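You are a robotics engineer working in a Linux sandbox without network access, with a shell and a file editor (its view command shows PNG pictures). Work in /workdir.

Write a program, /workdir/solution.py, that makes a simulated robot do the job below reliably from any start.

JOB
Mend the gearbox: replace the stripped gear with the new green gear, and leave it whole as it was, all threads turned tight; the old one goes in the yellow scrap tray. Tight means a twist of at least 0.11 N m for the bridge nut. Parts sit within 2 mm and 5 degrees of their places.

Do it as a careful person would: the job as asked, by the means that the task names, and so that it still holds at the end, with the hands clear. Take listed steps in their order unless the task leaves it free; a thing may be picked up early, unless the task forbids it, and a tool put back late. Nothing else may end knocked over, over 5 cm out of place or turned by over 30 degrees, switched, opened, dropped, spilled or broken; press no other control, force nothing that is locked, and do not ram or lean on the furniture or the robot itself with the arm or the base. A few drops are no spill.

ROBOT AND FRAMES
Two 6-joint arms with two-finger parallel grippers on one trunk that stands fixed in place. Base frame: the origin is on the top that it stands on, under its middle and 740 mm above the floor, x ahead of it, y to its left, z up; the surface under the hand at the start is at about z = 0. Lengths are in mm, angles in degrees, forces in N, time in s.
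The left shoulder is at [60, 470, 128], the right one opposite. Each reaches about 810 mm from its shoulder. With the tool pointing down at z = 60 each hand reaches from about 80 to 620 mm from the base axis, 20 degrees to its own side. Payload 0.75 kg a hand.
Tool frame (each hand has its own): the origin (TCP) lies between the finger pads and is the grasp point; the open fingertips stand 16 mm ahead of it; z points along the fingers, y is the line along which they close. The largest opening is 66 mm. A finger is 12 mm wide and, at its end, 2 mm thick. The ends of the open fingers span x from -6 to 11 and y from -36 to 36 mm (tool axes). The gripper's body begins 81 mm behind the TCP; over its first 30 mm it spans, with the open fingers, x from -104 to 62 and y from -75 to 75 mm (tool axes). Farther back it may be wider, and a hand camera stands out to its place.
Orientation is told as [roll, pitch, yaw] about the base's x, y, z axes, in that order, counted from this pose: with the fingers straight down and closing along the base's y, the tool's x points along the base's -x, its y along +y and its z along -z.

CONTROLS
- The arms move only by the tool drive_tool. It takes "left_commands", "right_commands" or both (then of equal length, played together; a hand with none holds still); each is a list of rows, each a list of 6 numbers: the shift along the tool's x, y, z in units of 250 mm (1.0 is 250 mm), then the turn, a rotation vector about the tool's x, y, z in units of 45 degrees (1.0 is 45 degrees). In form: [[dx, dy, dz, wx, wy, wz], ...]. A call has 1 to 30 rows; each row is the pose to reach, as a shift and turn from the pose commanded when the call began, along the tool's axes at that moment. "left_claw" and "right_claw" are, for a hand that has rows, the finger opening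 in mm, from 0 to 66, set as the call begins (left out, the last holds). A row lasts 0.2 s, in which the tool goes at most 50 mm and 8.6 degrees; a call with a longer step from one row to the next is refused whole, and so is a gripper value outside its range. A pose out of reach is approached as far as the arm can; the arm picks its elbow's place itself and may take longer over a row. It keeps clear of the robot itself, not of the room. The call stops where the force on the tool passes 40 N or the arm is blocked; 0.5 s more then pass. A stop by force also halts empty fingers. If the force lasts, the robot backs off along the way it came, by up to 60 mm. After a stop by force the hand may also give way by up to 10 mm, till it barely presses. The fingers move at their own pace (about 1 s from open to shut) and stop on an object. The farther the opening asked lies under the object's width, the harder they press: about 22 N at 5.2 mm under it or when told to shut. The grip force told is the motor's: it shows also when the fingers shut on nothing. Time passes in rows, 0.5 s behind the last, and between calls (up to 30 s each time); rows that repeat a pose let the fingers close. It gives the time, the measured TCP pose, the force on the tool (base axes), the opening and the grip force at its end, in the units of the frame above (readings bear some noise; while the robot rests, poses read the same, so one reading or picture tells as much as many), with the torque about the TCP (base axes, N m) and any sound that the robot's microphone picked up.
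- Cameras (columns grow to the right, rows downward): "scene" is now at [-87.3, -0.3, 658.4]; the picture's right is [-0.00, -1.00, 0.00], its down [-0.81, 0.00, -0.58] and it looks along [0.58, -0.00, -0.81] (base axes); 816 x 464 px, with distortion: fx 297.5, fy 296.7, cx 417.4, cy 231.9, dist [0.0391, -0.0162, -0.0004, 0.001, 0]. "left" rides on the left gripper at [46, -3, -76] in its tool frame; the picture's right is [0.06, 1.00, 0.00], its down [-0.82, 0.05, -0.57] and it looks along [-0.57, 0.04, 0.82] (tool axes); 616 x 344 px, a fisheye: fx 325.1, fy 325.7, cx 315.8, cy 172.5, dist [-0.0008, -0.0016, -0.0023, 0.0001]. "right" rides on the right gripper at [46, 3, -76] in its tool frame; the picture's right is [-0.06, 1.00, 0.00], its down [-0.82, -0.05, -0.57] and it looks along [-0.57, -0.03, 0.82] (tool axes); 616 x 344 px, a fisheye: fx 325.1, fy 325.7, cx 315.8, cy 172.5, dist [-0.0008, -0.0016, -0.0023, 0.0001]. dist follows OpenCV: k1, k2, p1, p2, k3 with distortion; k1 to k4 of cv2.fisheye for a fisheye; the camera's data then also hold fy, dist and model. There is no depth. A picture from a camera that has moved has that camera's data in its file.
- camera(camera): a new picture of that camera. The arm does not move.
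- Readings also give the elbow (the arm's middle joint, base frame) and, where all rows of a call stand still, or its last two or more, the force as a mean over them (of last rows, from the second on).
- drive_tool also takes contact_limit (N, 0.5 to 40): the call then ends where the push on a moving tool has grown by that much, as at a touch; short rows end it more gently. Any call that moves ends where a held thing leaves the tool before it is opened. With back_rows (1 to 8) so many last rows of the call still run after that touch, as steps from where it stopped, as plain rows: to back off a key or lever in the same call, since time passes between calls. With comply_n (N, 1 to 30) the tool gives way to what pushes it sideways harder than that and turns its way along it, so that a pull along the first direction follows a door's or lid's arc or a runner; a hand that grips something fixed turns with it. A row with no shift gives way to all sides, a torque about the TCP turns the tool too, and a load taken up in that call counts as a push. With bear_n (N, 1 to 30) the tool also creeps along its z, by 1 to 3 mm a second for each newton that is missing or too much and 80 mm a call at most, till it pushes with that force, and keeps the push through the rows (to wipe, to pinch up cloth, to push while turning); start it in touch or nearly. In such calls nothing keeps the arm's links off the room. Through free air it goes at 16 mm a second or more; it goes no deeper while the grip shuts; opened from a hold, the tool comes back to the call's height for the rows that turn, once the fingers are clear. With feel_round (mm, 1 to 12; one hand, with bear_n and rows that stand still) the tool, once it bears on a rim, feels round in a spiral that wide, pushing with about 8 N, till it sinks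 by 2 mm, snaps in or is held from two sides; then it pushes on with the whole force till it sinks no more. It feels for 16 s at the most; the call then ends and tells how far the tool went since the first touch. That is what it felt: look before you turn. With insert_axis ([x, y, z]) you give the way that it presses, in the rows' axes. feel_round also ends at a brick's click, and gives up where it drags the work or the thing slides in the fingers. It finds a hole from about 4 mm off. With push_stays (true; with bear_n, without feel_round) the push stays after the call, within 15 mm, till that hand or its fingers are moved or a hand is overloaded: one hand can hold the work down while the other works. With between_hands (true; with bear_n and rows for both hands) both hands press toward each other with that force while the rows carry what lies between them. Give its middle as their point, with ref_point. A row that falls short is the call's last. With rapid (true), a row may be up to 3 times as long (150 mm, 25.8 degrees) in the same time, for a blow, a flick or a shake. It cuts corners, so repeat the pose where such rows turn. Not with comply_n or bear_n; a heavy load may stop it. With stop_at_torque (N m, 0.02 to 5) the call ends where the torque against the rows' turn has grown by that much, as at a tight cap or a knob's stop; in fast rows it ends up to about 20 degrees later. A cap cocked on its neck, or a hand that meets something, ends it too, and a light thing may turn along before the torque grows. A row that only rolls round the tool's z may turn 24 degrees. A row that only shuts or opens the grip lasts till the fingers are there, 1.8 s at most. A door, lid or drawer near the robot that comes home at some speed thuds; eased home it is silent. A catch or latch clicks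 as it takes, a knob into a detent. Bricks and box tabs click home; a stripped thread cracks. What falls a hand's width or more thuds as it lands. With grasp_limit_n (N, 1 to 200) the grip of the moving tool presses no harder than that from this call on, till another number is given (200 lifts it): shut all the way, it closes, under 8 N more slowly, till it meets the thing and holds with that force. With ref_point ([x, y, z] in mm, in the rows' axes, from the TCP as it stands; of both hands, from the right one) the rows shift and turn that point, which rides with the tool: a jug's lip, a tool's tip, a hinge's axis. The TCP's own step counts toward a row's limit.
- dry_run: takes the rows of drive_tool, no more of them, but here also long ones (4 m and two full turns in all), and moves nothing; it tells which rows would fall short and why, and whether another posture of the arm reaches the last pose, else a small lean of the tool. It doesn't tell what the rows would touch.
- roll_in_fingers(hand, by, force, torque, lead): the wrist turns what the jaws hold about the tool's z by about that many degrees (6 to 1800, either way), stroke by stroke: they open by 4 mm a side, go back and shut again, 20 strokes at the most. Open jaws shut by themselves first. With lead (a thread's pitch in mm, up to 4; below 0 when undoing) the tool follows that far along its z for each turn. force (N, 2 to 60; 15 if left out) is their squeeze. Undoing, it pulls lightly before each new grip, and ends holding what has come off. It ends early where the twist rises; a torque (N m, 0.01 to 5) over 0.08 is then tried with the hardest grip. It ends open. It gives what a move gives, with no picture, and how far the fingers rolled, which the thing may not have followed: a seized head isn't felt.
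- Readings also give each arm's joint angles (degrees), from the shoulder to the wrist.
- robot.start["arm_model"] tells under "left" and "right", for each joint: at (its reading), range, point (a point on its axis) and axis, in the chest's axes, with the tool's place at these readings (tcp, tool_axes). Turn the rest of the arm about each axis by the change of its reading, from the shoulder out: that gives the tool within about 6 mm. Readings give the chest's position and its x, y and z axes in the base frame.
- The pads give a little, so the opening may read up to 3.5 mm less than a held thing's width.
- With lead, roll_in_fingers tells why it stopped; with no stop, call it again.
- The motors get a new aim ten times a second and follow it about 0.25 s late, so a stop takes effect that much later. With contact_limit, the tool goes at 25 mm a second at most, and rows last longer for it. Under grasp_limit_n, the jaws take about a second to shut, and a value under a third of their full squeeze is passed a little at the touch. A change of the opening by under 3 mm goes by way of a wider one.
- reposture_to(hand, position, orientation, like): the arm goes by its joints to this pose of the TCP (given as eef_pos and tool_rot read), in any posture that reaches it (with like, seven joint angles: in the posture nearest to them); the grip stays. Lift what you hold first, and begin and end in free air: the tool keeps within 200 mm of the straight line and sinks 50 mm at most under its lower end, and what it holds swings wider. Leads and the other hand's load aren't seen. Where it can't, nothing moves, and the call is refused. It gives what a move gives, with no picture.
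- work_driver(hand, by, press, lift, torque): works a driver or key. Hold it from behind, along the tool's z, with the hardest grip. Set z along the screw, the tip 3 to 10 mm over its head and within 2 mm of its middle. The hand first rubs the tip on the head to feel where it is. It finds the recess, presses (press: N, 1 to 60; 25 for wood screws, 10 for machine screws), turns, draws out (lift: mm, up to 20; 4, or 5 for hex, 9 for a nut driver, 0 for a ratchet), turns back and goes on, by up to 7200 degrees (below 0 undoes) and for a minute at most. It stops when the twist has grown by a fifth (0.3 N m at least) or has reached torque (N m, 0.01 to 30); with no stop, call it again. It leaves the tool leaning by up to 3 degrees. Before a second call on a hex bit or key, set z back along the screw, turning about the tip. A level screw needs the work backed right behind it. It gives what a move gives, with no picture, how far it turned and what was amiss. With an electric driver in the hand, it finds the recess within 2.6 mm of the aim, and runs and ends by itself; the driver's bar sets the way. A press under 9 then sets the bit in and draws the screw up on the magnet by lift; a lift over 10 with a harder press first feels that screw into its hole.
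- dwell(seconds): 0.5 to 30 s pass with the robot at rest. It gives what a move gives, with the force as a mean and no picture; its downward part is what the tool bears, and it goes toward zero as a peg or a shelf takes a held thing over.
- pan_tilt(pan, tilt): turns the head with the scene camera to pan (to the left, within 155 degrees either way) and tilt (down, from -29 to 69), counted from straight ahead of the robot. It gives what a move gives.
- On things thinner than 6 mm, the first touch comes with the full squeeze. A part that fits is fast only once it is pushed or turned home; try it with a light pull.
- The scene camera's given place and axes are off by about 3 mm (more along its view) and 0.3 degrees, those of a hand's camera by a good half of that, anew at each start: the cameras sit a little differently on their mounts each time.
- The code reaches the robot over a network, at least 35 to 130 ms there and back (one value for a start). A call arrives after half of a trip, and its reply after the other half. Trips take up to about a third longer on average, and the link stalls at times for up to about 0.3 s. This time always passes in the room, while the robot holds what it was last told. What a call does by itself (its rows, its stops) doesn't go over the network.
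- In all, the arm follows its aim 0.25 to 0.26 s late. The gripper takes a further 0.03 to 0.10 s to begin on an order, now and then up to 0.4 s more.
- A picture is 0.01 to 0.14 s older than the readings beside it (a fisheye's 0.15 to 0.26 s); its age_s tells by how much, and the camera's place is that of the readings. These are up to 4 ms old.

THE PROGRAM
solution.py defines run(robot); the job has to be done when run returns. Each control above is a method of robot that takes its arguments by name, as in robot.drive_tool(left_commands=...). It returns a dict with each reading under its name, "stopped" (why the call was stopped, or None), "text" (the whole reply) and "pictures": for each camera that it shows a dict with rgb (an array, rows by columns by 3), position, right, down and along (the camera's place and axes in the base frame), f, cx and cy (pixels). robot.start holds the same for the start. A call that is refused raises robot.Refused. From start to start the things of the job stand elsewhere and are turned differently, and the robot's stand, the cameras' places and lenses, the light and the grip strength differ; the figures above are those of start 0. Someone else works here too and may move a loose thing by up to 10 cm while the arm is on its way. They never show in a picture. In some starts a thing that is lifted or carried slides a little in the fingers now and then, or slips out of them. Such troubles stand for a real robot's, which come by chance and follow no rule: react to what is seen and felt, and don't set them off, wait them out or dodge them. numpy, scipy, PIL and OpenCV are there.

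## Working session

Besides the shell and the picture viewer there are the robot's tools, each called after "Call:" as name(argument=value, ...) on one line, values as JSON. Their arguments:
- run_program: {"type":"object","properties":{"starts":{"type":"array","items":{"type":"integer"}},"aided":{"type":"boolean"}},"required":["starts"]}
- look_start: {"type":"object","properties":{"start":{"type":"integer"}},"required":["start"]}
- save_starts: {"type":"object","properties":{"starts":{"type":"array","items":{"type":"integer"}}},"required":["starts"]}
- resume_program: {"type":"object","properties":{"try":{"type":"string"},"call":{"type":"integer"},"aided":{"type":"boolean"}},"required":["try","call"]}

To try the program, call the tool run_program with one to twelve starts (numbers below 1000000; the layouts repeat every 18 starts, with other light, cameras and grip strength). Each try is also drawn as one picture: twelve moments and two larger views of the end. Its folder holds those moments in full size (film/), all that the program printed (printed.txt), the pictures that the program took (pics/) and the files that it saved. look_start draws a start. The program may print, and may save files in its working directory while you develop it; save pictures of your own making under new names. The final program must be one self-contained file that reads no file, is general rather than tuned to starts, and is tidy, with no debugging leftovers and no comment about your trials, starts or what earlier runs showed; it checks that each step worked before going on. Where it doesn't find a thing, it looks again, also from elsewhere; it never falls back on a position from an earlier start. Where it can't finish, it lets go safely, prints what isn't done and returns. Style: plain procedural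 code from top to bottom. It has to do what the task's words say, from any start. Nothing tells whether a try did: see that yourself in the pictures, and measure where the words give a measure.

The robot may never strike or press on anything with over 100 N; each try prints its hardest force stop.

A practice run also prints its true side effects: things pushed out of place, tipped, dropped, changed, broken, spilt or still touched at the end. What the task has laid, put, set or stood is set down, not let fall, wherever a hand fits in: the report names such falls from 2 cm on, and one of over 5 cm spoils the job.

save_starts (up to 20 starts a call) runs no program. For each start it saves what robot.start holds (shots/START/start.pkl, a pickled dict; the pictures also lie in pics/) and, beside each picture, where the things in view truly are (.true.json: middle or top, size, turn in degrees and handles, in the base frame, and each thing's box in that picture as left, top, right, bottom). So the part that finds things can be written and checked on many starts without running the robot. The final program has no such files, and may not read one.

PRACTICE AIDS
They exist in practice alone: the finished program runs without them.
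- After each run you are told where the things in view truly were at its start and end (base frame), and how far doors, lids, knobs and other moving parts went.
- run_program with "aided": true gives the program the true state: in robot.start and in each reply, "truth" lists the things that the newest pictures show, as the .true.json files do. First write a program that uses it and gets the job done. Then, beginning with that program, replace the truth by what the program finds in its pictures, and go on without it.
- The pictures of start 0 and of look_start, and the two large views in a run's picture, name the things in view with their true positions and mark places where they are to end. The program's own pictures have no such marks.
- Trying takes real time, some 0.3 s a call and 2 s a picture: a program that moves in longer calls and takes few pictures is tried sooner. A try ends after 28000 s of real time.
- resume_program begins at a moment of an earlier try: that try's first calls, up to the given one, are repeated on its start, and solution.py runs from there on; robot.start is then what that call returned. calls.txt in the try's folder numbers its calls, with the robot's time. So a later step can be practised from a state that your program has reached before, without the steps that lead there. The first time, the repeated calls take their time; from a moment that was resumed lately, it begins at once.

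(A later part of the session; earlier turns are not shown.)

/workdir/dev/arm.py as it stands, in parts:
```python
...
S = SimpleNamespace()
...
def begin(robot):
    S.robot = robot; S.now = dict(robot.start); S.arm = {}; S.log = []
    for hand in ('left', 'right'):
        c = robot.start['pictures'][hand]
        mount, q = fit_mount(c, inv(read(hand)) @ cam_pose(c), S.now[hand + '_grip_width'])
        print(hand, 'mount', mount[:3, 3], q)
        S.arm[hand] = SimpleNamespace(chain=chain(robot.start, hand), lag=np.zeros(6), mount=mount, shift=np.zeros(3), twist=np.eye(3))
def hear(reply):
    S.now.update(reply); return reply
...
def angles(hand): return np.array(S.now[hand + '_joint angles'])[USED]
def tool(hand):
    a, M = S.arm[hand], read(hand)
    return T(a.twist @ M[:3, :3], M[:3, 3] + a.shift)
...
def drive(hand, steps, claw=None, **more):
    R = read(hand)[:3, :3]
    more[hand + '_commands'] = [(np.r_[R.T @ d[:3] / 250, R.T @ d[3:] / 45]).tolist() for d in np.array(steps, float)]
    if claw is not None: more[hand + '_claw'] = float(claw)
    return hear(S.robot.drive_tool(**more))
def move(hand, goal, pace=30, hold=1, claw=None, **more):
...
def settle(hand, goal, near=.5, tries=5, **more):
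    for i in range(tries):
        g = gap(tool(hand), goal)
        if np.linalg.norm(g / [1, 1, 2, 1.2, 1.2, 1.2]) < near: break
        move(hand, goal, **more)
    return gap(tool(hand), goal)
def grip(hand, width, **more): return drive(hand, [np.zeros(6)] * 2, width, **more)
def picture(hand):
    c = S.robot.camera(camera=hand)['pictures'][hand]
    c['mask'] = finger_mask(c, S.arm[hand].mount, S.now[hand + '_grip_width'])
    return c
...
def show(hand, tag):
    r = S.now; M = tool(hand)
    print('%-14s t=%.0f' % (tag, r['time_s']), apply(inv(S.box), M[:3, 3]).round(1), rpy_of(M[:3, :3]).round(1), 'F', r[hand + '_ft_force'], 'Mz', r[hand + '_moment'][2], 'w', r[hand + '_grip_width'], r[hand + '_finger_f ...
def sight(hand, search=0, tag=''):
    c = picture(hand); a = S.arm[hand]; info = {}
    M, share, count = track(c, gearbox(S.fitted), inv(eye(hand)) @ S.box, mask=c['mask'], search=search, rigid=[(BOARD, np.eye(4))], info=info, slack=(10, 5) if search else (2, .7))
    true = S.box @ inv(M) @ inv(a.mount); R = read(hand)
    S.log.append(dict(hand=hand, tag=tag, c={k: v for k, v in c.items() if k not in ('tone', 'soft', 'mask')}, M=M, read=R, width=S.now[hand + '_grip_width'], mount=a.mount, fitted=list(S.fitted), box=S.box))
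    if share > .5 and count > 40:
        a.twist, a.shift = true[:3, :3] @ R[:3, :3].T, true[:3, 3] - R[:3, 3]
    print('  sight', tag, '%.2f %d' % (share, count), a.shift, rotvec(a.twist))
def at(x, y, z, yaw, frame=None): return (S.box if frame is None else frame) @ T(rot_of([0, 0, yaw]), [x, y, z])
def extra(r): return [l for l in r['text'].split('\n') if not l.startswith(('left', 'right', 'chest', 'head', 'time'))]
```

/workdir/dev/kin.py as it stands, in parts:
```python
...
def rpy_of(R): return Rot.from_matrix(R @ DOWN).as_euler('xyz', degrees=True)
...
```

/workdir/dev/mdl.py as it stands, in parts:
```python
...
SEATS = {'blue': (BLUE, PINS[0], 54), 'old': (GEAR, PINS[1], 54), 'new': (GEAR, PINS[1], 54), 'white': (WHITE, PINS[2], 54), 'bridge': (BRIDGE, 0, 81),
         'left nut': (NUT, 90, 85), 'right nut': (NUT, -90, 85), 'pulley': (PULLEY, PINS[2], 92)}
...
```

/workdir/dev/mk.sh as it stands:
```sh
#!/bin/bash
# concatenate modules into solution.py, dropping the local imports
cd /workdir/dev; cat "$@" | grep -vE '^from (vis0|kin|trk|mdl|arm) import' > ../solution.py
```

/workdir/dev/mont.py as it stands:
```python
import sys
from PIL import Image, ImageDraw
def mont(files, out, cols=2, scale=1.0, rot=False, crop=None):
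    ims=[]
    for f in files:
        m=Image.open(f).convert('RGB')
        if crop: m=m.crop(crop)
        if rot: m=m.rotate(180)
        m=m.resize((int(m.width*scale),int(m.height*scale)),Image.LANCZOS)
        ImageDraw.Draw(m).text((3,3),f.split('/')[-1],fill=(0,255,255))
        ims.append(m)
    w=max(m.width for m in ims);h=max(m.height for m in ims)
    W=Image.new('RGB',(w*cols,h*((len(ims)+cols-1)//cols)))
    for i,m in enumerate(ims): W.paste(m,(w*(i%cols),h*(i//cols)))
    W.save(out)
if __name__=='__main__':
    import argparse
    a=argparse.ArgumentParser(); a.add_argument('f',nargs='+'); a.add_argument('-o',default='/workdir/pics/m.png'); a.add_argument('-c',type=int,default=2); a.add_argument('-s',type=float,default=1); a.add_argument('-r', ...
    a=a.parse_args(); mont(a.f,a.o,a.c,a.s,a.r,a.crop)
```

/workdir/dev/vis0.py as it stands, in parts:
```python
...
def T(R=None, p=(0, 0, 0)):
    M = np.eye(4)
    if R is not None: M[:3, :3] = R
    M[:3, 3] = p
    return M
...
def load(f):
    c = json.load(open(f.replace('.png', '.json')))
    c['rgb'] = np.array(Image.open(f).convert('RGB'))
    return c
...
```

Call:
run_program(starts=[1], aided=true)

```text
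start 1: the program ran to its end; ended at 56 s after 57 calls; force stops 2, the hardest at 49 N; side effects: gb frame was pushed out of place; picture: runs/006_start1/film.png
truly, at the start (base frame, mm): blue gear middle [350.0, -13.0, 62.0], turned -90.0 degrees; green gear middle [336.0, -252.0, 30.0], turned -56.0 degrees; white gear middle [350.0, -81.0, 77.0], turned -90.0 degrees; bearing bridge middle [350.0, -40.0, 88.0], turned -90.0 degrees; bridge nut middle [350.0, 50.0, 91.0], turned -90.0 degrees; bridge nut middle [350.0, -130.0, 91.0], turned -90.0 degrees; output pulley middle [350.0, -81.0, 99.0], turned -90.0 degrees; stripped gear middle [350.0, -47.0, 66.0], turned -90.0 degrees; yellow scrap tray top [435.0, 175.0, 22.0], turned -90.0 degrees; motor pinion middle [350.0, 22.0, 59.0], turned to 0.0 degrees (shut 0.0, open 360.0); gearbox frame middle [350.0, -40.0, 56.0], turned -90.0 degrees; yellow scrap tray middle [435.0, 175.0, 29.0], turned -90.0 degrees; cream project board middle [365.0, -40.0, 16.0], turned -90.0 degrees; gearbox leaflet middle [635.0, -40.0, 133.0], turned -90.0 degrees
truly, at the end (base frame, mm): blue gear middle [311.0, -110.0, 62.0], turned -56.0 degrees; green gear middle [336.0, -252.0, 30.0], turned -56.0 degrees; white gear middle [271.0, -165.0, 77.0], turned -96.0 degrees; bearing bridge middle [295.0, -132.0, 88.0], turned -126.0 degrees; bridge nut middle [348.0, -59.0, 91.0], turned -126.0 degrees; bridge nut middle [242.0, -204.0, 91.0], turned -126.0 degrees; output pulley middle [271.0, -165.0, 99.0], turned -94.0 degrees; stripped gear middle [291.0, -137.0, 66.0], turned 164.0 degrees; yellow scrap tray top [435.0, 175.0, 22.0], turned -90.0 degrees; motor pinion middle [332.0, -82.0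, 59.0], turned to -164.9 degrees (shut 0.0, open 360.0); gearbox frame middle [295.0, -132.0, 56.0], turned -126.0 degrees; cream project board middle [365.0, -40.0, 16.0], turned -90.0 degrees; yellow scrap tray middle [435.0, 175.0, 29.0], turned -90.0 degrees; gearbox leaflet middle [635.0, -40.0, 133.0], turned -90.0 degrees
truly, parts that move: motor pinion turns from 0 (shut) to 360 (open) degrees: 0 at the start, -164.9 to 0 on the way, -164.9 at the end
Mz 0.02 w 28.4 32.9 
[]
lift           t=27 [  0.3 -40.  116.8] [ 0.2  0.4 89.9] F [-1.5, -1.6, -4.3] Mz 0.05 w 28.4 33.3 
[]
lift           t=28 [  0.8 -39.3 118. ] [-0.1 -0.  89.9] F [4.6, 5.6, -2.8] Mz -0.01 w 28.4 32.9 
[]
lift           t=29 [  0.4 -40.  124.1] [ 0.   0.1 89.8] F [-0.4, -0.3, -5.6] Mz 0.03 w 28.4 33.0 
[]
lift           t=30 [  0.4 -39.7 133.8] [ 0.1  0.3 90. ] F [-0.6, 0.7, -6.0] Mz -0.03 w 28.4 33.0 
[]
  sight pulley held 0.41 81 [-2.3  -0.2   1.84] [2.28 2.08 2.56]
[([351.0, -81.0, 126.0], -90.0, 10)] [([351.0, -85.0, 105.0], -90.0, 10)]
down           t=35 [ -74.8 -124.9  103.1] [-2.3 -3.9 90.1] F [-1.2, 0.1, 1.2] Mz -0.02 w 28.3 32.7 stopped in row 1 (right hand): the force on the tool changed by as much as was asked; the commanded pose now lies on the row's line, as far along as the tool got
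['stops so far: 1, the hardest at 42 N', "stopped in row 1 (right hand): the force on the tool changed by as much as was asked; the commanded pose now lies on the row's line, as far along as the tool got"]
[([271.0, -165.0, 99.0], -94.0, 0)]
  sight hub 0.00 0 [-2.3  -0.2   1.84] [2.28 2.08 2.56]
  sight  0.00 1 [-2.3  -0.2   1.84] [2.28 2.08 2.56]
[ 0.1  -0.5   0.26 -0.04  0.08 -0.1 ]
  sight  0.01 2 [-2.3  -0.2   1.84] [2.28 2.08 2.56]
[ 0.3  -0.1  -0.04  0.06 -0.02 -0.1 ]
at nut         t=53 [ -0.3 -89.9 103. ] [ 0.   0.1 90.1] F [-1.1, -1.8, -2.6] Mz 0.04 w 32.0 0.1 
rolled         t=55 [  0.1 -89.7 103.5] [ 0.  -0.  90.1] F [1.3, 1.3, -1.1] Mz 0.06 w 0.0 26.4 the jaws are shut, and hold nothing
time_s: 55.4
left_eef_pos: [299.7, 221.9, 220.7]
left_tool_rot: [-0.6, -0.1, 0.0]
left_ft_force: [0.2, 0.2, -0.7]
left_mean force: [0.39, -0.29, 0.12]
left_moment: [0.03, 0.03, -0.01]
left_grip_width: 66.0
left_finger_force: 0.0
left_joint angles: [45.8, -3.1, 0.0, 95.1, 0.4, 87.5, 45.7]
left_elbow: [90.0, 438.9, 431.0]
right_eef_pos: [352.4, -129.5, 101.7]
right_tool_rot: [-2.1, 2.2, 87.5]
right_ft_force: [1.3, 1.3, -1.1]
right_mean force: [1.16, 1.52, -1.24]
right_moment: [-0.05, -0.01, 0.06]
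right_grip_width: 0.0
right_finger_force: 26.4
right_joint angles: [50.7, 20.9, 0.0, 85.7, -3.2, 73.9, -36.0]
right_elbow: [163.1, -344.1, 387.0]
chest position: [0.0, -0.0, 128.1]
chest axes: [[1.0, 0.0, 0.0], [0.0, 1.0, 0.0], [0.0, 0.0, 1.0]]
head pan, tilt: [-0.4, 51.3]
stops so far: 2, the hardest at 49 N
fingers rolled: 0.0
strokes: 0
stopped: the jaws are shut, and hold nothing
[([348.0, -59.0, 91.0], -126.0, 0), ([242.0, -204.0, 91.0], -126.0, 0)]
```

```bash
cd /workdir; head -22 runs/006_start1/printed.txt | cut -c1-170; ls runs/006_start1/film runs/006_start1/pics | tr '\n' ' '
```

```text
left mount [ 48.19  -2.09 -76.09] 0.918918918918919
right mount [ 46.59   1.94 -75.84] 0.9324324324324325
  sight  0.91 332 [-1.87 -0.04  2.64] [2.49 2.05 3.1 ]
[-0.03 -0.36  0.16 -0.34 -0.01 -0.13]
  sight  0.92 186 [-2.06  0.07  1.44] [2.33 2.31 2.81]
[-0.54 -1.17 -0.14 -0.07  0.03  0.05]
  sight  0.91 203 [-1.96 -0.24  1.67] [2.27 2.06 2.63]
[-0.34  0.14 -0.37 -0.22 -0.02  0.04]
grip           t=24 [  0.6 -39.2 106.6] [-0.1 -0.3 90. ] F [2.4, 4.7, -0.5] Mz -0.02 w 28.4 32.7 
  sight  0.89 188 [-2.3  -0.2   1.84] [2.28 2.08 2.56]
lift           t=25 [ -0.5 -39.5 107.7] [ 0.1 -0.1 90.2] F [-2.5, -3.7, 0.4] Mz -0.04 w 28.4 32.8 
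[]
lift           t=26 [ -0.6 -39.5 111.8] [ 0.   0.2 90.3] F [-2.1, -0.2, -7.1] Mz 0.02 w 28.4 32.9 
[]
lift           t=27 [  0.3 -40.  116.8] [ 0.2  0.4 89.9] F [-1.5, -1.6, -4.3] Mz 0.05 w 28.4 33.3 
[]
lift           t=28 [  0.8 -39.3 118. ] [-0.1 -0.  89.9] F [4.6, 5.6, -2.8] Mz -0.01 w 28.4 32.9 
[]
lift           t=29 [  0.4 -40.  124.1] [ 0.   0.1 89.8] F [-0.4, -0.3, -5.6] Mz 0.03 w 28.4 33.0 
[]
lift           t=30 [  0.4 -39.7 133.8] [ 0.1  0.3 90. ] F [-0.6, 0.7, -6.0] Mz -0.03 w 28.4 33.0 
[]
runs/006_start1/film: 00_0s.png 01_5s.png 02_11s.png 03_16s.png 04_21s.png 05_27s.png 06_32s.png 07_37s.png 08_42s.png 09_48s.png 10_53s.png 11_56s.png  runs/006_start1/pics: 000_left.json 000_left.png 000_right.json 000_right.png 000_scene.json 000_scene.png 004_right.json 004_right.png 012_right.json 012_right.png 019_right.json 019_right.png 027_right.json 027_right.png 035_right.json 035_right.png 036_right.json 036_right.png 037_right.json 037_right.png 045_right.json 045_right.png 048_right.json 048_right.png 056_right.json 056_right.png 063_right.json 063_right.png 067_right.json 067_right.png 
```

View /workdir/runs/006_start1/film.png

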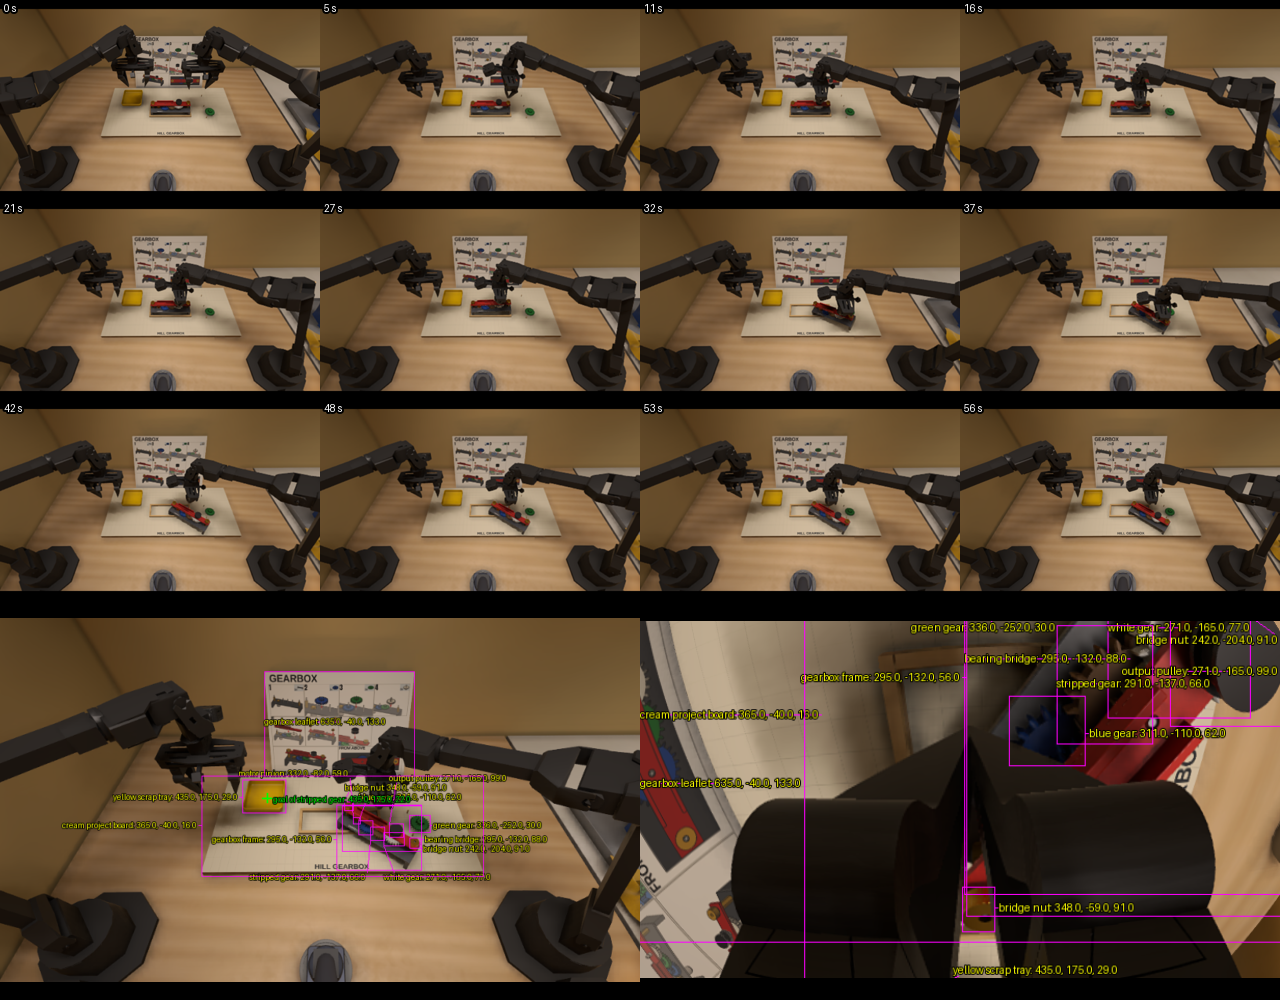

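```bash
cd /workdir; cat > dev/dbg.py <<'EOF'
import time, os, glob
def wrap(robot):
    class W:
        Refused = robot.Refused; start = robot.start; calls = 0
        def __getattr__(self, n):
            def f(**k):
                self.calls += 1
                return getattr(robot, n)(**k)
            return f
    return W()
def mark(name):
    d = {k: v for k, v in vars(S).items() if k not in ('robot', 'log')}
    d['now'] = {k: v for k, v in d['now'].items() if k != 'pictures'}
    pickle.dump((S.robot.calls, d), open('mark_%s.pkl' % name, 'wb')); print('MARK', name, 'call', S.robot.calls)
def restore(robot, path):
    n, d = pickle.load(open(path, 'rb')); vars(S).update(d); S.robot = robot; robot.calls = n; S.log = []
def truth(cam, *names):
    t = S.robot.camera(camera=cam).get('truth', [])
    print('   TRUE', [(x['name'], (np.array(x['centre']) - S.box[:3, 3]).round(0).tolist(), x['yaw'], x['tilt']) for x in t if 'size' in x and 'centre' in x and any(n in x['name'] for n in names)])
EOF
cat > dev/e4.py <<'EOF'
def run(robot):
    robot=wrap(robot); begin(robot); t0=time.time()
    S.box=T(None,[350,-40,0]); S.fitted=[n for n in SEATS if n!='new']
    h='right'
    try:
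        move('left',at(-50,260,220,0))
        move(h,at(0,-90,190,90)); sight(h,40)
        move(h,at(0,-90,125,90),claw=32); settle(h,at(0,-90,125,90)); sight(h)
        print(settle(h,at(0,-90,103,90),pace=10)); sight(h); print(settle(h,at(0,-90,103,90))); show(h,'at nut'); mark('nut')
        for i in range(4):
            r=hear(robot.roll_in_fingers(hand=h,by=-720,lead=-1.0,force=30)); show(h,'rolled'); print(extra(r),time.time()-t0); truth(h,'nut','frame')
            if r['stopped']: break
        mark('rolled')
    finally:
        pickle.dump(S.log,open('log.pkl','wb'))
EOF
dev/mk.sh vis0.py kin.py trk.py mdl.py arm.py dbg.py e4.py
```

```text
(no output)
```

Call:
run_program(starts=[1], aided=true)

```text
start 1: the program ran to its end; ended at 93 s after 21 calls; force stops 0; side effects: none; picture: runs/007_start1/film.png
truly, at the start (base frame, mm): blue gear middle [350.0, -13.0, 62.0], turned -90.0 degrees; green gear middle [336.0, -252.0, 30.0], turned -56.0 degrees; white gear middle [350.0, -81.0, 77.0], turned -90.0 degrees; bearing bridge middle [350.0, -40.0, 88.0], turned -90.0 degrees; bridge nut middle [350.0, 50.0, 91.0], turned -90.0 degrees; bridge nut middle [350.0, -130.0, 91.0], turned -90.0 degrees; output pulley middle [350.0, -81.0, 99.0], turned -90.0 degrees; stripped gear middle [350.0, -47.0, 66.0], turned -90.0 degrees; yellow scrap tray top [435.0, 175.0, 22.0], turned -90.0 degrees; motor pinion middle [350.0, 22.0, 59.0], turned to 0.0 degrees (shut 0.0, open 360.0); gearbox frame middle [350.0, -40.0, 56.0], turned -90.0 degrees; yellow scrap tray middle [435.0, 175.0, 29.0], turned -90.0 degrees; cream project board middle [365.0, -40.0, 16.0], turned -90.0 degrees; gearbox leaflet middle [635.0, -40.0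, 133.0], turned -90.0 degrees
truly, at the end (base frame, mm): blue gear middle [350.0, -12.0, 62.0], turned -86.0 degrees; green gear middle [336.0, -252.0, 30.0], turned -56.0 degrees; white gear middle [350.0, -81.0, 77.0], turned -85.0 degrees; bearing bridge middle [350.0, -39.0, 88.0], turned -90.0 degrees; bridge nut middle [350.0, 51.0, 91.0], turned -90.0 degrees; bridge nut middle [350.0, -129.0, 91.0], turned -94.0 degrees; output pulley middle [350.0, -81.0, 99.0], turned -85.0 degrees; stripped gear middle [349.0, -46.0, 66.0], turned -95.0 degrees; yellow scrap tray top [435.0, 175.0, 22.0], turned -90.0 degrees; gearbox frame middle [350.0, -39.0, 56.0], turned -90.0 degrees; cream project board middle [365.0, -40.0, 16.0], turned -90.0 degrees; motor pinion middle [350.0, 22.0, 59.0], turned to -1.5 degrees (shut 0.0, open 360.0); yellow scrap tray middle [435.0, 175.0, 29.0], turned -90.0 degrees; gearbox leaflet middle [635.0, -40.0, 133.0], turned -90.0 degrees
truly, parts that move: motor pinion turns from 0 (shut) to 360 (open) degrees: 0 at the start, -1.5 to 0 on the way, -1.5 at the end
left mount [ 48.19  -2.09 -76.09] 0.918918918918919
right mount [ 46.59   1.94 -75.84] 0.9324324324324325
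  sight  0.86 398 [-2.28  0.18  2.77] [2.6  2.01 3.14]
  sight  0.83 224 [-2.45  0.31  1.45] [2.46 1.91 2.64]
[-0.25  0.29 -0.55 -0.11  0.03  0.13]
  sight  0.84 251 [-1.54  0.86  2.14] [2.65 1.78 2.42]
[ 0.34 -0.06 -0.34 -0.02  0.17 -0.16]
at nut         t=20 [ -0.3 -89.9 103.3] [-0.2 -0.  90.2] F [3.7, 4.7, 0.1] Mz 0.01 w 32.0 0.1 
MARK nut call 19
rolled         t=93 [ 22.4 -98.3  88.7] [ -1.    1.1 179.7] F [0.5, 0.3, 0.3] Mz 0.0 w 0.0 25.4 the grip shut on nothing
['fingers rolled: -34.0', 'strokes: 2', 'stopped: the grip shut on nothing'] 78.29767870903015
   TRUE [('bridge nut', [0.0, 91.0, 91.0], -90.0, 0), ('bridge nut', [0.0, -89.0, 91.0], -94.0, 0), ('gearbox frame', [0.0, 1.0, 56.0], -90.0, 0)]
MARK rolled call 21
```

```bash
cd /workdir; python3 dev/mont.py runs/007_start1/film/*.png -c 4 -s 1.6 --crop 330 90 580 300; python3 -c "
from PIL import Image; print(Image.open('/workdir/runs/007_start1/film/00_0s.png').size)"
```

```text
(640, 400)
```

View /workdir/pics/m.png

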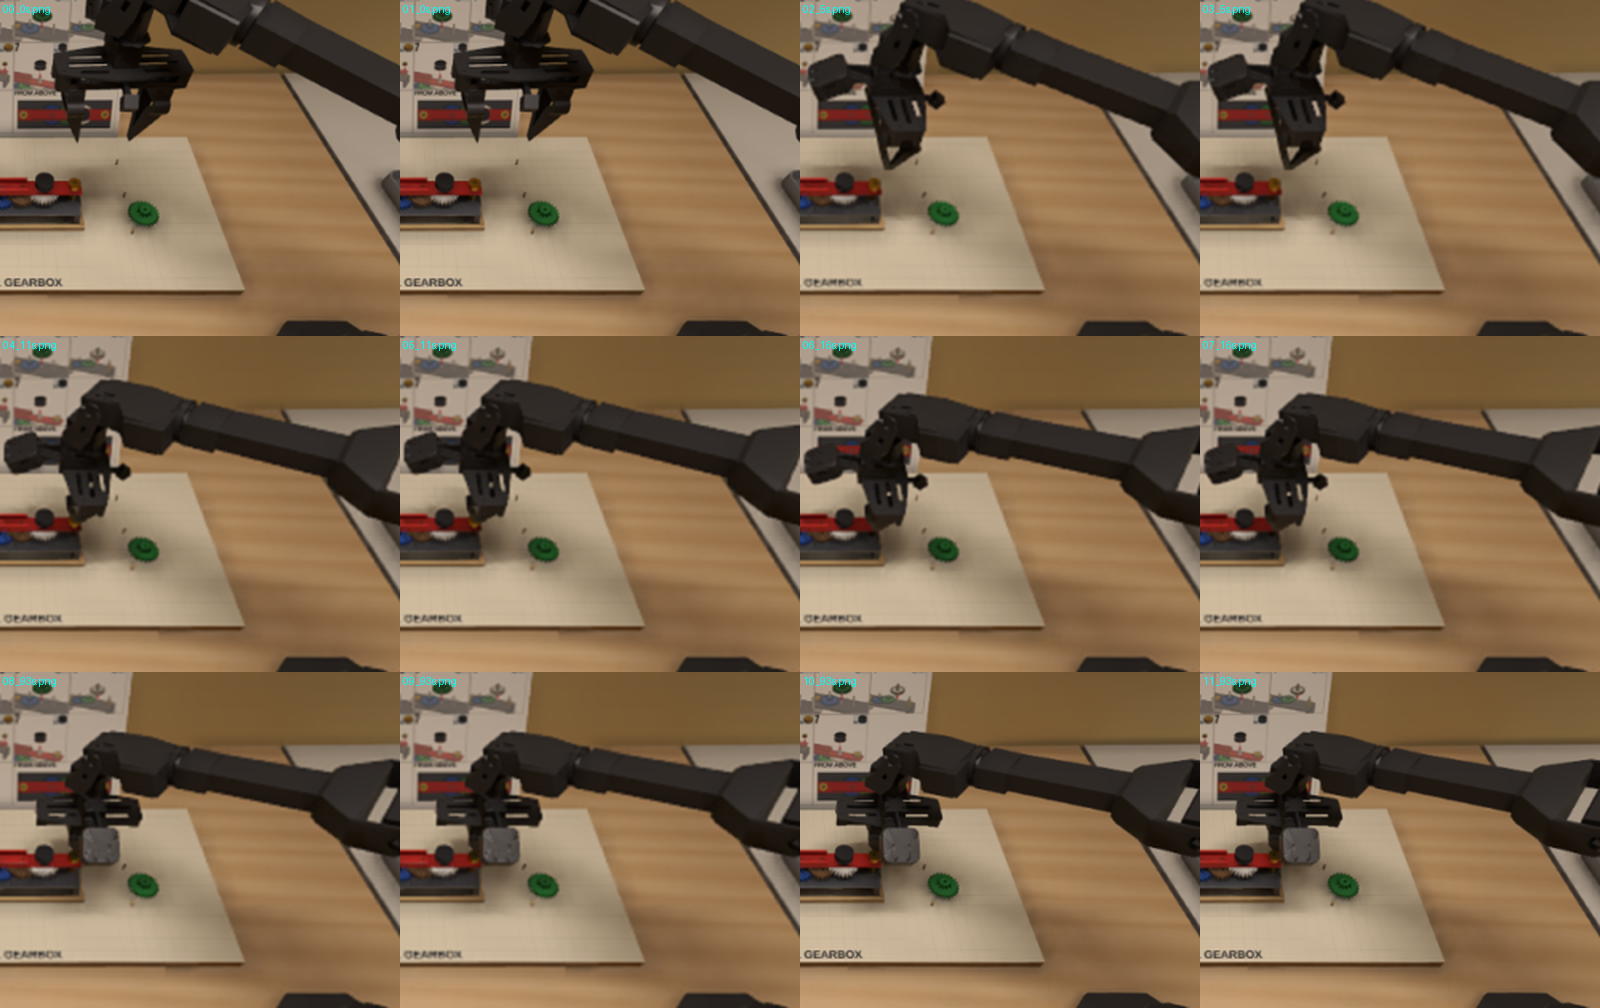

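```bash
cd /workdir; cat > dev/e5.py <<'EOF'
def run(robot):
    robot=wrap(robot); restore(robot,'/workdir/runs/007_start1/mark_nut.pkl'); t0=time.time(); h='right'
    try:
        print(robot.start.keys())
        move(h,at(0,-90,103,-20)); print(settle(h,at(0,-90,103,-20))); show(h,'back')
        grip(h,0); show(h,'grip'); sight(h)
        for i in range(8):
            r=drive(h,[[0,0,0,0,0,a] for a in (8,16,24)]); show(h,'turn'); print('      ',r[h+'_moment'],r[h+'_joint angles'][-1],extra(r))
        truth(h,'nut','frame')
        grip(h,30); show(h,'open'); sight(h); print(time.time()-t0)
        mark('a')
    finally:
        pickle.dump(S.log,open('log.pkl','wb'))
EOF
dev/mk.sh vis0.py kin.py trk.py mdl.py arm.py dbg.py e5.py; tail -4 runs/007_start1/calls.txt
```

```text
18 19.5 s drive_tool
19 20.5 s drive_tool
20 92.9 s roll_in_fingers
21 93.0 s camera
```

Call:
resume_program(try="007_start1", call=19, aided=true)

```text
start 1: the program ran to its end; ended at 38 s after 15 calls; force stops 0; side effects: none; picture: runs/008_start1/film.png
truly, at the start (base frame, mm): blue gear middle [350.0, -13.0, 62.0], turned -90.0 degrees; green gear middle [336.0, -252.0, 30.0], turned -56.0 degrees; white gear middle [350.0, -81.0, 77.0], turned -90.0 degrees; bearing bridge middle [350.0, -40.0, 88.0], turned -90.0 degrees; bridge nut middle [350.0, 50.0, 91.0], turned -90.0 degrees; bridge nut middle [350.0, -130.0, 91.0], turned -90.0 degrees; output pulley middle [350.0, -81.0, 99.0], turned -90.0 degrees; stripped gear middle [350.0, -47.0, 66.0], turned -90.0 degrees; yellow scrap tray top [435.0, 175.0, 22.0], turned -90.0 degrees; motor pinion middle [350.0, 22.0, 59.0], turned to 0.0 degrees (shut 0.0, open 360.0); gearbox frame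 middle [350.0, -40.0, 56.0], turned -90.0 degrees; yellow scrap tray middle [435.0, 175.0, 29.0], turned -90.0 degrees; cream project board middle [365.0, -40.0, 16.0], turned -90.0 degrees; gearbox leaflet middle [635.0, -40.0, 133.0], turned -90.0 degrees
truly, at the end (base frame, mm): blue gear middle [350.0, -13.0, 62.0], turned -90.0 degrees; green gear middle [336.0, -252.0, 30.0], turned -56.0 degrees; white gear middle [350.0, -82.0, 77.0], turned -90.0 degrees; bearing bridge middle [350.0, -40.0, 88.0], turned -90.0 degrees; bridge nut middle [350.0, 50.0, 91.0], turned -90.0 degrees; bridge nut middle [350.0, -130.0, 91.0], turned 102.0 degrees; output pulley middle [350.0, -82.0, 99.0], turned -90.0 degrees; stripped gear middle [350.0, -47.0, 66.0], turned -90.0 degrees; yellow scrap tray top [435.0, 175.0, 22.0], turned -90.0 degrees; gearbox frame middle [350.0, -40.0, 56.0], turned -90.0 degrees; cream project board middle [365.0, -40.0, 16.0], turned -90.0 degrees; motor pinion middle [350.0, 21.0, 59.0], turned to -0.0 degrees (shut 0.0, open 360.0); yellow scrap tray middle [435.0, 175.0, 29.0], turned -90.0 degrees; gearbox leaflet middle [635.0, -40.0, 133.0], turned -90.0 degrees
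truly, parts that move: motor pinion turns from 0 (shut) to 360 (open) degrees: 0 at the start, 0 to 0 on the way, -0 at the end
dict_keys(['stopped', 'text', 'time_s', 'left_eef_pos', 'left_tool_rot', 'left_ft_force', 'left_moment', 'left_grip_width', 'left_finger_force', 'left_joint angles', 'left_elbow', 'right_eef_pos', 'right_tool_rot', 'right_ft_force', 'right_moment', 'right_grip_width', 'right_finger_force', 'right_joint angles', 'right_elbow', "right joints allow a turn about the tool's z of", 'chest position', 'chest axes', 'head pan, tilt', 'truth', 'pictures', 'arm_model'])
[-0.26 -0.26  0.36  0.01  0.07  0.32]
back           t=26 [  0.3 -89.7 102.6] [  0.   -0.1 -20.3] F [-2.1, -1.6, 0.9] Mz 0.01 w 32.0 0.1 
grip           t=27 [  0.2 -89.8 102.5] [ -0.1   0.  -20.4] F [-2.0, -2.1, 0.7] Mz 0.07 w 17.5 32.7 
  sight  0.70 88 [-1.7   0.66  1.26] [2.51 1.54 2.53]
turn           t=28 [  0.6 -89.9 101.7] [ 0.2 -0.7  2.7] F [-0.3, 1.2, 7.2] Mz -0.1 w 17.5 33.2 
       [-0.17, 0.14, -0.1] 51.5 []
turn           t=29 [  0.5 -90.  101.7] [ 0.5 -1.8 26.8] F [0.5, 0.8, 8.5] Mz -0.1 w 17.5 33.0 
       [-0.12, 0.31, -0.1] 27.2 []
turn           t=31 [  0.4 -90.3 101.7] [ 0.5 -3.  50.8] F [0.2, -0.3, 7.5] Mz -0.11 w 17.5 32.6 
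       [-0.33, 0.23, -0.11] 2.7 []
turn           t=32 [  0.4 -90.5 101.8] [-0.3 -4.  74.5] F [0.0, 0.0, 6.1] Mz -0.1 w 17.5 33.1 
       [-0.21, 0.32, -0.1] -21.6 []
turn           t=33 [  0.5 -90.8 101.7] [-1.  -4.7 98.6] F [-0.4, -1.4, 8.7] Mz -0.17 w 17.5 32.5 
       [-0.32, 0.39, -0.17] -46.9 []
turn           t=34 [  0.5 -90.9 101.8] [ -2.6  -5.  122.7] F [-1.4, -0.3, 6.9] Mz -0.15 w 17.8 33.2 
       [-0.37, 0.3, -0.15] -71.9 []
turn           t=35 [  0.4 -91.  102. ] [ -4.   -4.6 147.1] F [-3.4, -3.8, 2.3] Mz -0.05 w 17.8 33.0 
       [-0.21, 0.12, -0.05] -97.0 []
turn           t=37 [  0.8 -92.  102. ] [ -5.2  -3.7 171.1] F [-3.5, -2.3, 3.0] Mz -0.1 w 17.8 33.2 
       [-0.25, -0.12, -0.1] -121.7 []
   TRUE [('bridge nut', [0.0, 89.0, 94.0], -90.0, 1), ('bridge nut', [1.0, -91.0, 92.0], 102.0, 1), ('gearbox frame', [0.0, 0.0, 58.0], -90.0, 1)]
open           t=38 [  0.7 -91.1 101.8] [ -5.2  -3.7 171.6] F [-2.7, -1.9, 0.2] Mz -0.06 w 29.8 0.0 
  sight  0.63 110 [-1.89  0.83  1.75] [2.49 1.51 2.24]
26.83334970474243
MARK a call 34
```

```bash
cd /workdir; cat >> dev/arm.py <<'EOF'
def spin(hand, angle, rise=0, pace=20, **more):
    n = int(abs(angle) / pace) + 1
    more[hand + '_commands'] = [[0, 0, -rise * i / n / 250, 0, 0, -angle * i / n / 45] for i in range(1, n + 1)]
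    return hear(S.robot.drive_tool(**more))
EOF
cat > dev/e5.py <<'EOF'
def run(robot):
    robot=wrap(robot); restore(robot,'/workdir/runs/007_start1/mark_nut.pkl'); t0=time.time(); h='right'
    try:
        spin(h,-150); z=103
        for i in range(12):
            settle(h,at(0,-90,z,-60)); 
            grip(h,0); show(h,'grip')
            r=spin(h,240,rise=.6); show(h,'turn'); print('      ',r[h+'_moment'],r[h+'_joint angles'][-1],extra(r))
            t=robot.camera(camera='scene')['truth']; n=min([x for x in t if x['name']=='bridge nut'],key=lambda x:x['centre'][1]); print(n['centre'],n['yaw'],n['tilt'],n['foot_top_z'])
            z=n['foot_top_z'][0]+18
            mark('s%d'%i)
            if z>=113: break
            grip(h,28); spin(h,-240)
        print(time.time()-t0)
    finally:
        pickle.dump(S.log,open('log.pkl','wb'))
EOF
dev/mk.sh vis0.py kin.py trk.py mdl.py arm.py dbg.py e5.py
```

```text
(no output)
```

Call:
resume_program(try="007_start1", call=19, aided=true)

```text
start 1: the program ran to its end; ended at 180 s after 112 calls; force stops 0; side effects: none; picture: runs/009_start1/film.png
truly, at the start (base frame, mm): blue gear middle [350.0, -13.0, 62.0], turned -90.0 degrees; green gear middle [336.0, -252.0, 30.0], turned -56.0 degrees; white gear middle [350.0, -81.0, 77.0], turned -90.0 degrees; bearing bridge middle [350.0, -40.0, 88.0], turned -90.0 degrees; bridge nut middle [350.0, 50.0, 91.0], turned -90.0 degrees; bridge nut middle [350.0, -130.0, 91.0], turned -90.0 degrees; output pulley middle [350.0, -81.0, 99.0], turned -90.0 degrees; stripped gear middle [350.0, -47.0, 66.0], turned -90.0 degrees; yellow scrap tray top [435.0, 175.0, 22.0], turned -90.0 degrees; motor pinion middle [350.0, 22.0, 59.0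], turned to 0.0 degrees (shut 0.0, open 360.0); gearbox frame middle [350.0, -40.0, 56.0], turned -90.0 degrees; yellow scrap tray middle [435.0, 175.0, 29.0], turned -90.0 degrees; cream project board middle [365.0, -40.0, 16.0], turned -90.0 degrees; gearbox leaflet middle [635.0, -40.0, 133.0], turned -90.0 degrees
truly, at the end (base frame, mm): blue gear middle [349.0, -13.0, 62.0], turned -90.0 degrees; green gear middle [336.0, -252.0, 30.0], turned -56.0 degrees; white gear middle [349.0, -82.0, 77.0], turned -90.0 degrees; bearing bridge middle [349.0, -40.0, 88.0], turned -90.0 degrees; bridge nut middle [349.0, 50.0, 91.0], turned -90.0 degrees; bridge nut middle [349.0, -131.0, 96.0], turned -99.0 degrees; output pulley middle [349.0, -82.0, 99.0], turned -90.0 degrees; stripped gear middle [349.0, -48.0, 66.0], turned -90.0 degrees; yellow scrap tray top [435.0, 175.0, 22.0], turned -90.0 degrees; gearbox frame middle [349.0, -40.0, 56.0], turned -90.0 degrees; cream project board middle [365.0, -40.0, 16.0], turned -90.0 degrees; motor pinion middle [349.0, 21.0, 59.0], turned to 0.0 degrees (shut 0.0, open 360.0); yellow scrap tray middle [435.0, 175.0, 29.0], turned -90.0 degrees; gearbox leaflet middle [635.0, -40.0, 133.0], turned -90.0 degrees
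truly, parts that move: motor pinion turns from 0 (shut) to 360 (open) degrees: 0 at the start, 0 to 0 on the way, 0 at the end
 -0.07] -125.1 []
[350.0, -130.0, 93.0] 154.0 0 [87.0, 99.0]
MARK s3 call 53
grip           t=80 [  1.  -89.4 106.3] [  0.1   0.4 -59.7] F [2.6, 3.3, 0.5] Mz -0.05 w 18.5 32.9 
turn           t=83 [  1.  -89.7 106.8] [ -0.4  -0.  179.9] F [2.9, 2.3, 0.1] Mz -0.06 w 18.5 32.7 
       [0.02, -0.1, -0.06] -126.2 []
[350.0, -130.0, 94.0] 34.0 0 [88.0, 100.0]
MARK s4 call 63
grip           t=92 [ -0.2 -90.  106.6] [  0.   -0.1 -60.1] F [-0.3, -0.9, -0.1] Mz 0.01 w 18.8 33.2 
turn           t=95 [ -0.2 -89.6 107.5] [  0.1   0.1 179.2] F [-0.4, -1.0, 0.2] Mz -0.04 w 18.8 33.1 
       [0.19, -0.07, -0.04] -125.1 []
[350.0, -130.0, 95.0] -86.0 0 [89.0, 101.0]
MARK s5 call 71
grip           t=105 [  0.5 -88.8 108.1] [  0.3   0.1 -60.2] F [2.9, 4.0, -0.3] Mz -0.04 w 17.6 33.0 
turn           t=109 [  0.8 -90.1 108.4] [ -0.1   0.1 179.6] F [3.4, 3.0, -2.8] Mz -0.07 w 17.5 32.8 
       [0.08, -0.03, -0.07] -125.7 []
[350.0, -130.0, 95.0] 155.0 0 [89.0, 101.0]
MARK s6 call 81
grip           t=119 [ -0.9 -89.3 107.7] [ -0.    0.4 -59.4] F [1.6, 3.8, -0.8] Mz -0.03 w 18.0 32.9 
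turn           t=122 [  1.4 -90.3 108.2] [ -0.4   0.1 179.9] F [5.5, 7.5, 0.3] Mz -0.05 w 17.6 32.7 
       [0.0, -0.09, -0.05] -126.2 []
[349.0, -131.0, 95.0] 26.0 0 [89.0, 102.0]
MARK s7 call 91
grip           t=132 [  0.2 -90.2 107.6] [ -0.1  -0.  -59.8] F [0.2, 0.2, 0.2] Mz -0.02 w 18.8 33.3 
turn           t=135 [  0.5 -89.9 108.7] [ -0.    0.1 179.8] F [-0.6, -0.6, 0.7] Mz -0.09 w 18.7 33.0 
       [0.24, -0.14, -0.09] -125.8 []
[350.0, -130.0, 96.0] -95.0 0 [90.0, 103.0]
MARK s8 call 100
grip           t=146 [ -0.  -89.7 108.4] [  0.    0.1 -60. ] F [0.4, 0.7, -0.3] Mz 0.0 w 18.5 32.9 
turn           t=149 [  0.4 -90.3 108.7] [  0.1   0.1 179.4] F [1.0, 1.5, 0.1] Mz -0.07 w 18.5 33.1 
       [-0.02, 0.08, -0.07] -125.5 []
[350.0, -131.0, 96.0] 144.0 1 [90.0, 102.0]
MARK s9 call 110
grip           t=160 [  0.2 -90.8 107. ] [ -0.2  -0.  -60. ] F [0.1, -0.6, 1.6] Mz 0.0 w 17.5 32.8 
turn           t=163 [ -0.3 -89.9 107.3] [  0.2   0.1 180. ] F [-0.8, -1.0, 1.8] Mz -0.02 w 17.5 33.1 
       [0.05, -0.07, -0.02] -125.9 []
[350.0, -131.0, 96.0] 22.0 1 [90.0, 102.0]
MARK s10 call 120
grip           t=173 [ -0.  -89.8 107.7] [ -0.1   0.1 -59.7] F [0.3, 0.5, 0.4] Mz 0.0 w 18.6 32.7 
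turn           t=176 [  0.5 -90.  108.3] [ -0.    0.1 179.8] F [2.7, 1.8, 0.2] Mz -0.03 w 18.6 32.4 
       [-0.06, -0.02, -0.03] -125.9 []
[349.0, -131.0, 97.0] -98.0 1 [90.0, 103.0]
MARK s11 call 129
149.5244266986847
```

```bash
cd /workdir; grep -v MARK runs/009_start1/printed.txt | cut -c1-140 | head -36
```

```text
grip           t=29 [ -0.3 -90.9 103.8] [ -0.2   0.1 -60.1] F [-2.0, -1.2, 0.0] Mz -0.06 w 18.1 33.0 
turn           t=32 [ -0.4 -90.  103.8] [ -0.1  -0.2 179.3] F [0.6, 1.4, 3.8] Mz -0.04 w 17.5 33.0 
       [0.09, -0.18, -0.04] -125.4 []
[350.0, -130.0, 92.0] 155.0 0 [86.0, 98.0]
grip           t=40 [  0.1 -89.8 103.6] [  0.1  -0.  -60.4] F [-0.9, -0.6, -0.1] Mz -0.04 w 18.6 33.2 
turn           t=43 [  0.4 -89.  104.8] [ -0.1   0.1 179.3] F [-1.2, -2.1, -0.3] Mz -0.03 w 18.5 33.0 
       [0.09, -0.18, -0.03] -125.3 []
[350.0, -130.0, 93.0] 34.0 0 [87.0, 99.0]
grip           t=52 [  0.4 -89.7 105.1] [  0.1   0.1 -59.7] F [-0.6, -1.6, -0.4] Mz 0.02 w 18.8 32.6 
turn           t=55 [  0.2 -89.8 105.8] [ -0.1  -0.1 179.5] F [-0.7, -1.0, -0.3] Mz -0.06 w 18.8 32.7 
       [0.17, -0.03, -0.06] -125.6 []
[350.0, -130.0, 93.0] -86.0 0 [87.0, 99.0]
grip           t=66 [  0.4 -89.8 105.6] [  0.1   0.1 -60. ] F [2.0, 1.8, -0.7] Mz 0.02 w 17.6 33.1 
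turn           t=69 [  0.4 -90.  106.1] [ -0.1   0.2 179.1] F [1.7, 1.5, -0.1] Mz -0.07 w 17.5 32.5 
       [0.12, 0.0, -0.07] -125.1 []
[350.0, -130.0, 93.0] 154.0 0 [87.0, 99.0]
grip           t=80 [  1.  -89.4 106.3] [  0.1   0.4 -59.7] F [2.6, 3.3, 0.5] Mz -0.05 w 18.5 32.9 
turn           t=83 [  1.  -89.7 106.8] [ -0.4  -0.  179.9] F [2.9, 2.3, 0.1] Mz -0.06 w 18.5 32.7 
       [0.02, -0.1, -0.06] -126.2 []
[350.0, -130.0, 94.0] 34.0 0 [88.0, 100.0]
grip           t=92 [ -0.2 -90.  106.6] [  0.   -0.1 -60.1] F [-0.3, -0.9, -0.1] Mz 0.01 w 18.8 33.2 
turn           t=95 [ -0.2 -89.6 107.5] [  0.1   0.1 179.2] F [-0.4, -1.0, 0.2] Mz -0.04 w 18.8 33.1 
       [0.19, -0.07, -0.04] -125.1 []
[350.0, -130.0, 95.0] -86.0 0 [89.0, 101.0]
grip           t=105 [  0.5 -88.8 108.1] [  0.3   0.1 -60.2] F [2.9, 4.0, -0.3] Mz -0.04 w 17.6 33.0 
turn           t=109 [  0.8 -90.1 108.4] [ -0.1   0.1 179.6] F [3.4, 3.0, -2.8] Mz -0.07 w 17.5 32.8 
       [0.08, -0.03, -0.07] -125.7 []
[350.0, -130.0, 95.0] 155.0 0 [89.0, 101.0]
grip           t=119 [ -0.9 -89.3 107.7] [ -0.    0.4 -59.4] F [1.6, 3.8, -0.8] Mz -0.03 w 18.0 32.9 
turn           t=122 [  1.4 -90.3 108.2] [ -0.4   0.1 179.9] F [5.5, 7.5, 0.3] Mz -0.05 w 17.6 32.7 
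       [0.0, -0.09, -0.05] -126.2 []
[349.0, -131.0, 95.0] 26.0 0 [89.0, 102.0]
grip           t=132 [  0.2 -90.2 107.6] [ -0.1  -0.  -59.8] F [0.2, 0.2, 0.2] Mz -0.02 w 18.8 33.3 
turn           t=135 [  0.5 -89.9 108.7] [ -0.    0.1 179.8] F [-0.6, -0.6, 0.7] Mz -0.09 w 18.7 33.0 
       [0.24, -0.14, -0.09] -125.8 []
[350.0, -130.0, 96.0] -95.0 0 [90.0, 103.0]
```

```bash
cd /workdir; cat > dev/e5.py <<'EOF'
def run(robot):
    robot=wrap(robot); restore(robot,'/workdir/runs/009_start1/mark_s11.pkl'); t0=time.time(); h='right'
    try:
        spin(h,-90); 
        for z in (111,115,135): move(h,at(0,-90,z,90)); show(h,'lift')
        S.fitted.remove('right nut'); sight(h,tag='nut held'); truth(h,'nut','frame')
        move(h,at(-85,-80,135,90)); move(h,at(-85,-80,46,90)); r=move(h,at(-85,-80,28,90),contact_limit=4); show(h,'down')
        grip(h,32); move(h,at(-85,-80,60,90)); picture(h); truth(h,'nut'); move(h,at(-85,-150,180,90),claw=66)
        h='left'
        move(h,at(0,90,190,-90)); sight(h,40)
        move(h,at(0,90,125,-90),claw=28); settle(h,at(0,90,125,-90)); sight(h)
        settle(h,at(0,90,103,-90),pace=10); sight(h); show(h,'at nut'); print(angles(h))
        back=-150-angles(h)[5]; spin(h,back); print(angles(h)); z=103; yaw=rpy_of(tool(h)[:3,:3])[2]
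        for i in range(7):
            settle(h,at(0,90,z,yaw),near=1); grip(h,0); spin(h,300,rise=.83,pace=23); z+=.83; show(h,'turn')
            if i<6: grip(h,28); spin(h,-300,pace=23)
        truth('scene','nut'); spin(h,-90-rpy_of(tool(h)[:3,:3])[2] if 0 else -200,pace=23); yaw=rpy_of(tool(h)[:3,:3])[2]
        mark('b')
        for z in (112,116,135): move(h,at(0,90,z,yaw)); show(h,'lift')
        S.fitted.remove('left nut'); sight(h,tag='nut held'); truth(h,'nut','frame')
        mark('c')
    finally:
        pickle.dump(S.log,open('log.pkl','wb'))
EOF
dev/mk.sh vis0.py kin.py trk.py mdl.py arm.py dbg.py e5.py
```

```text
(no output)
```

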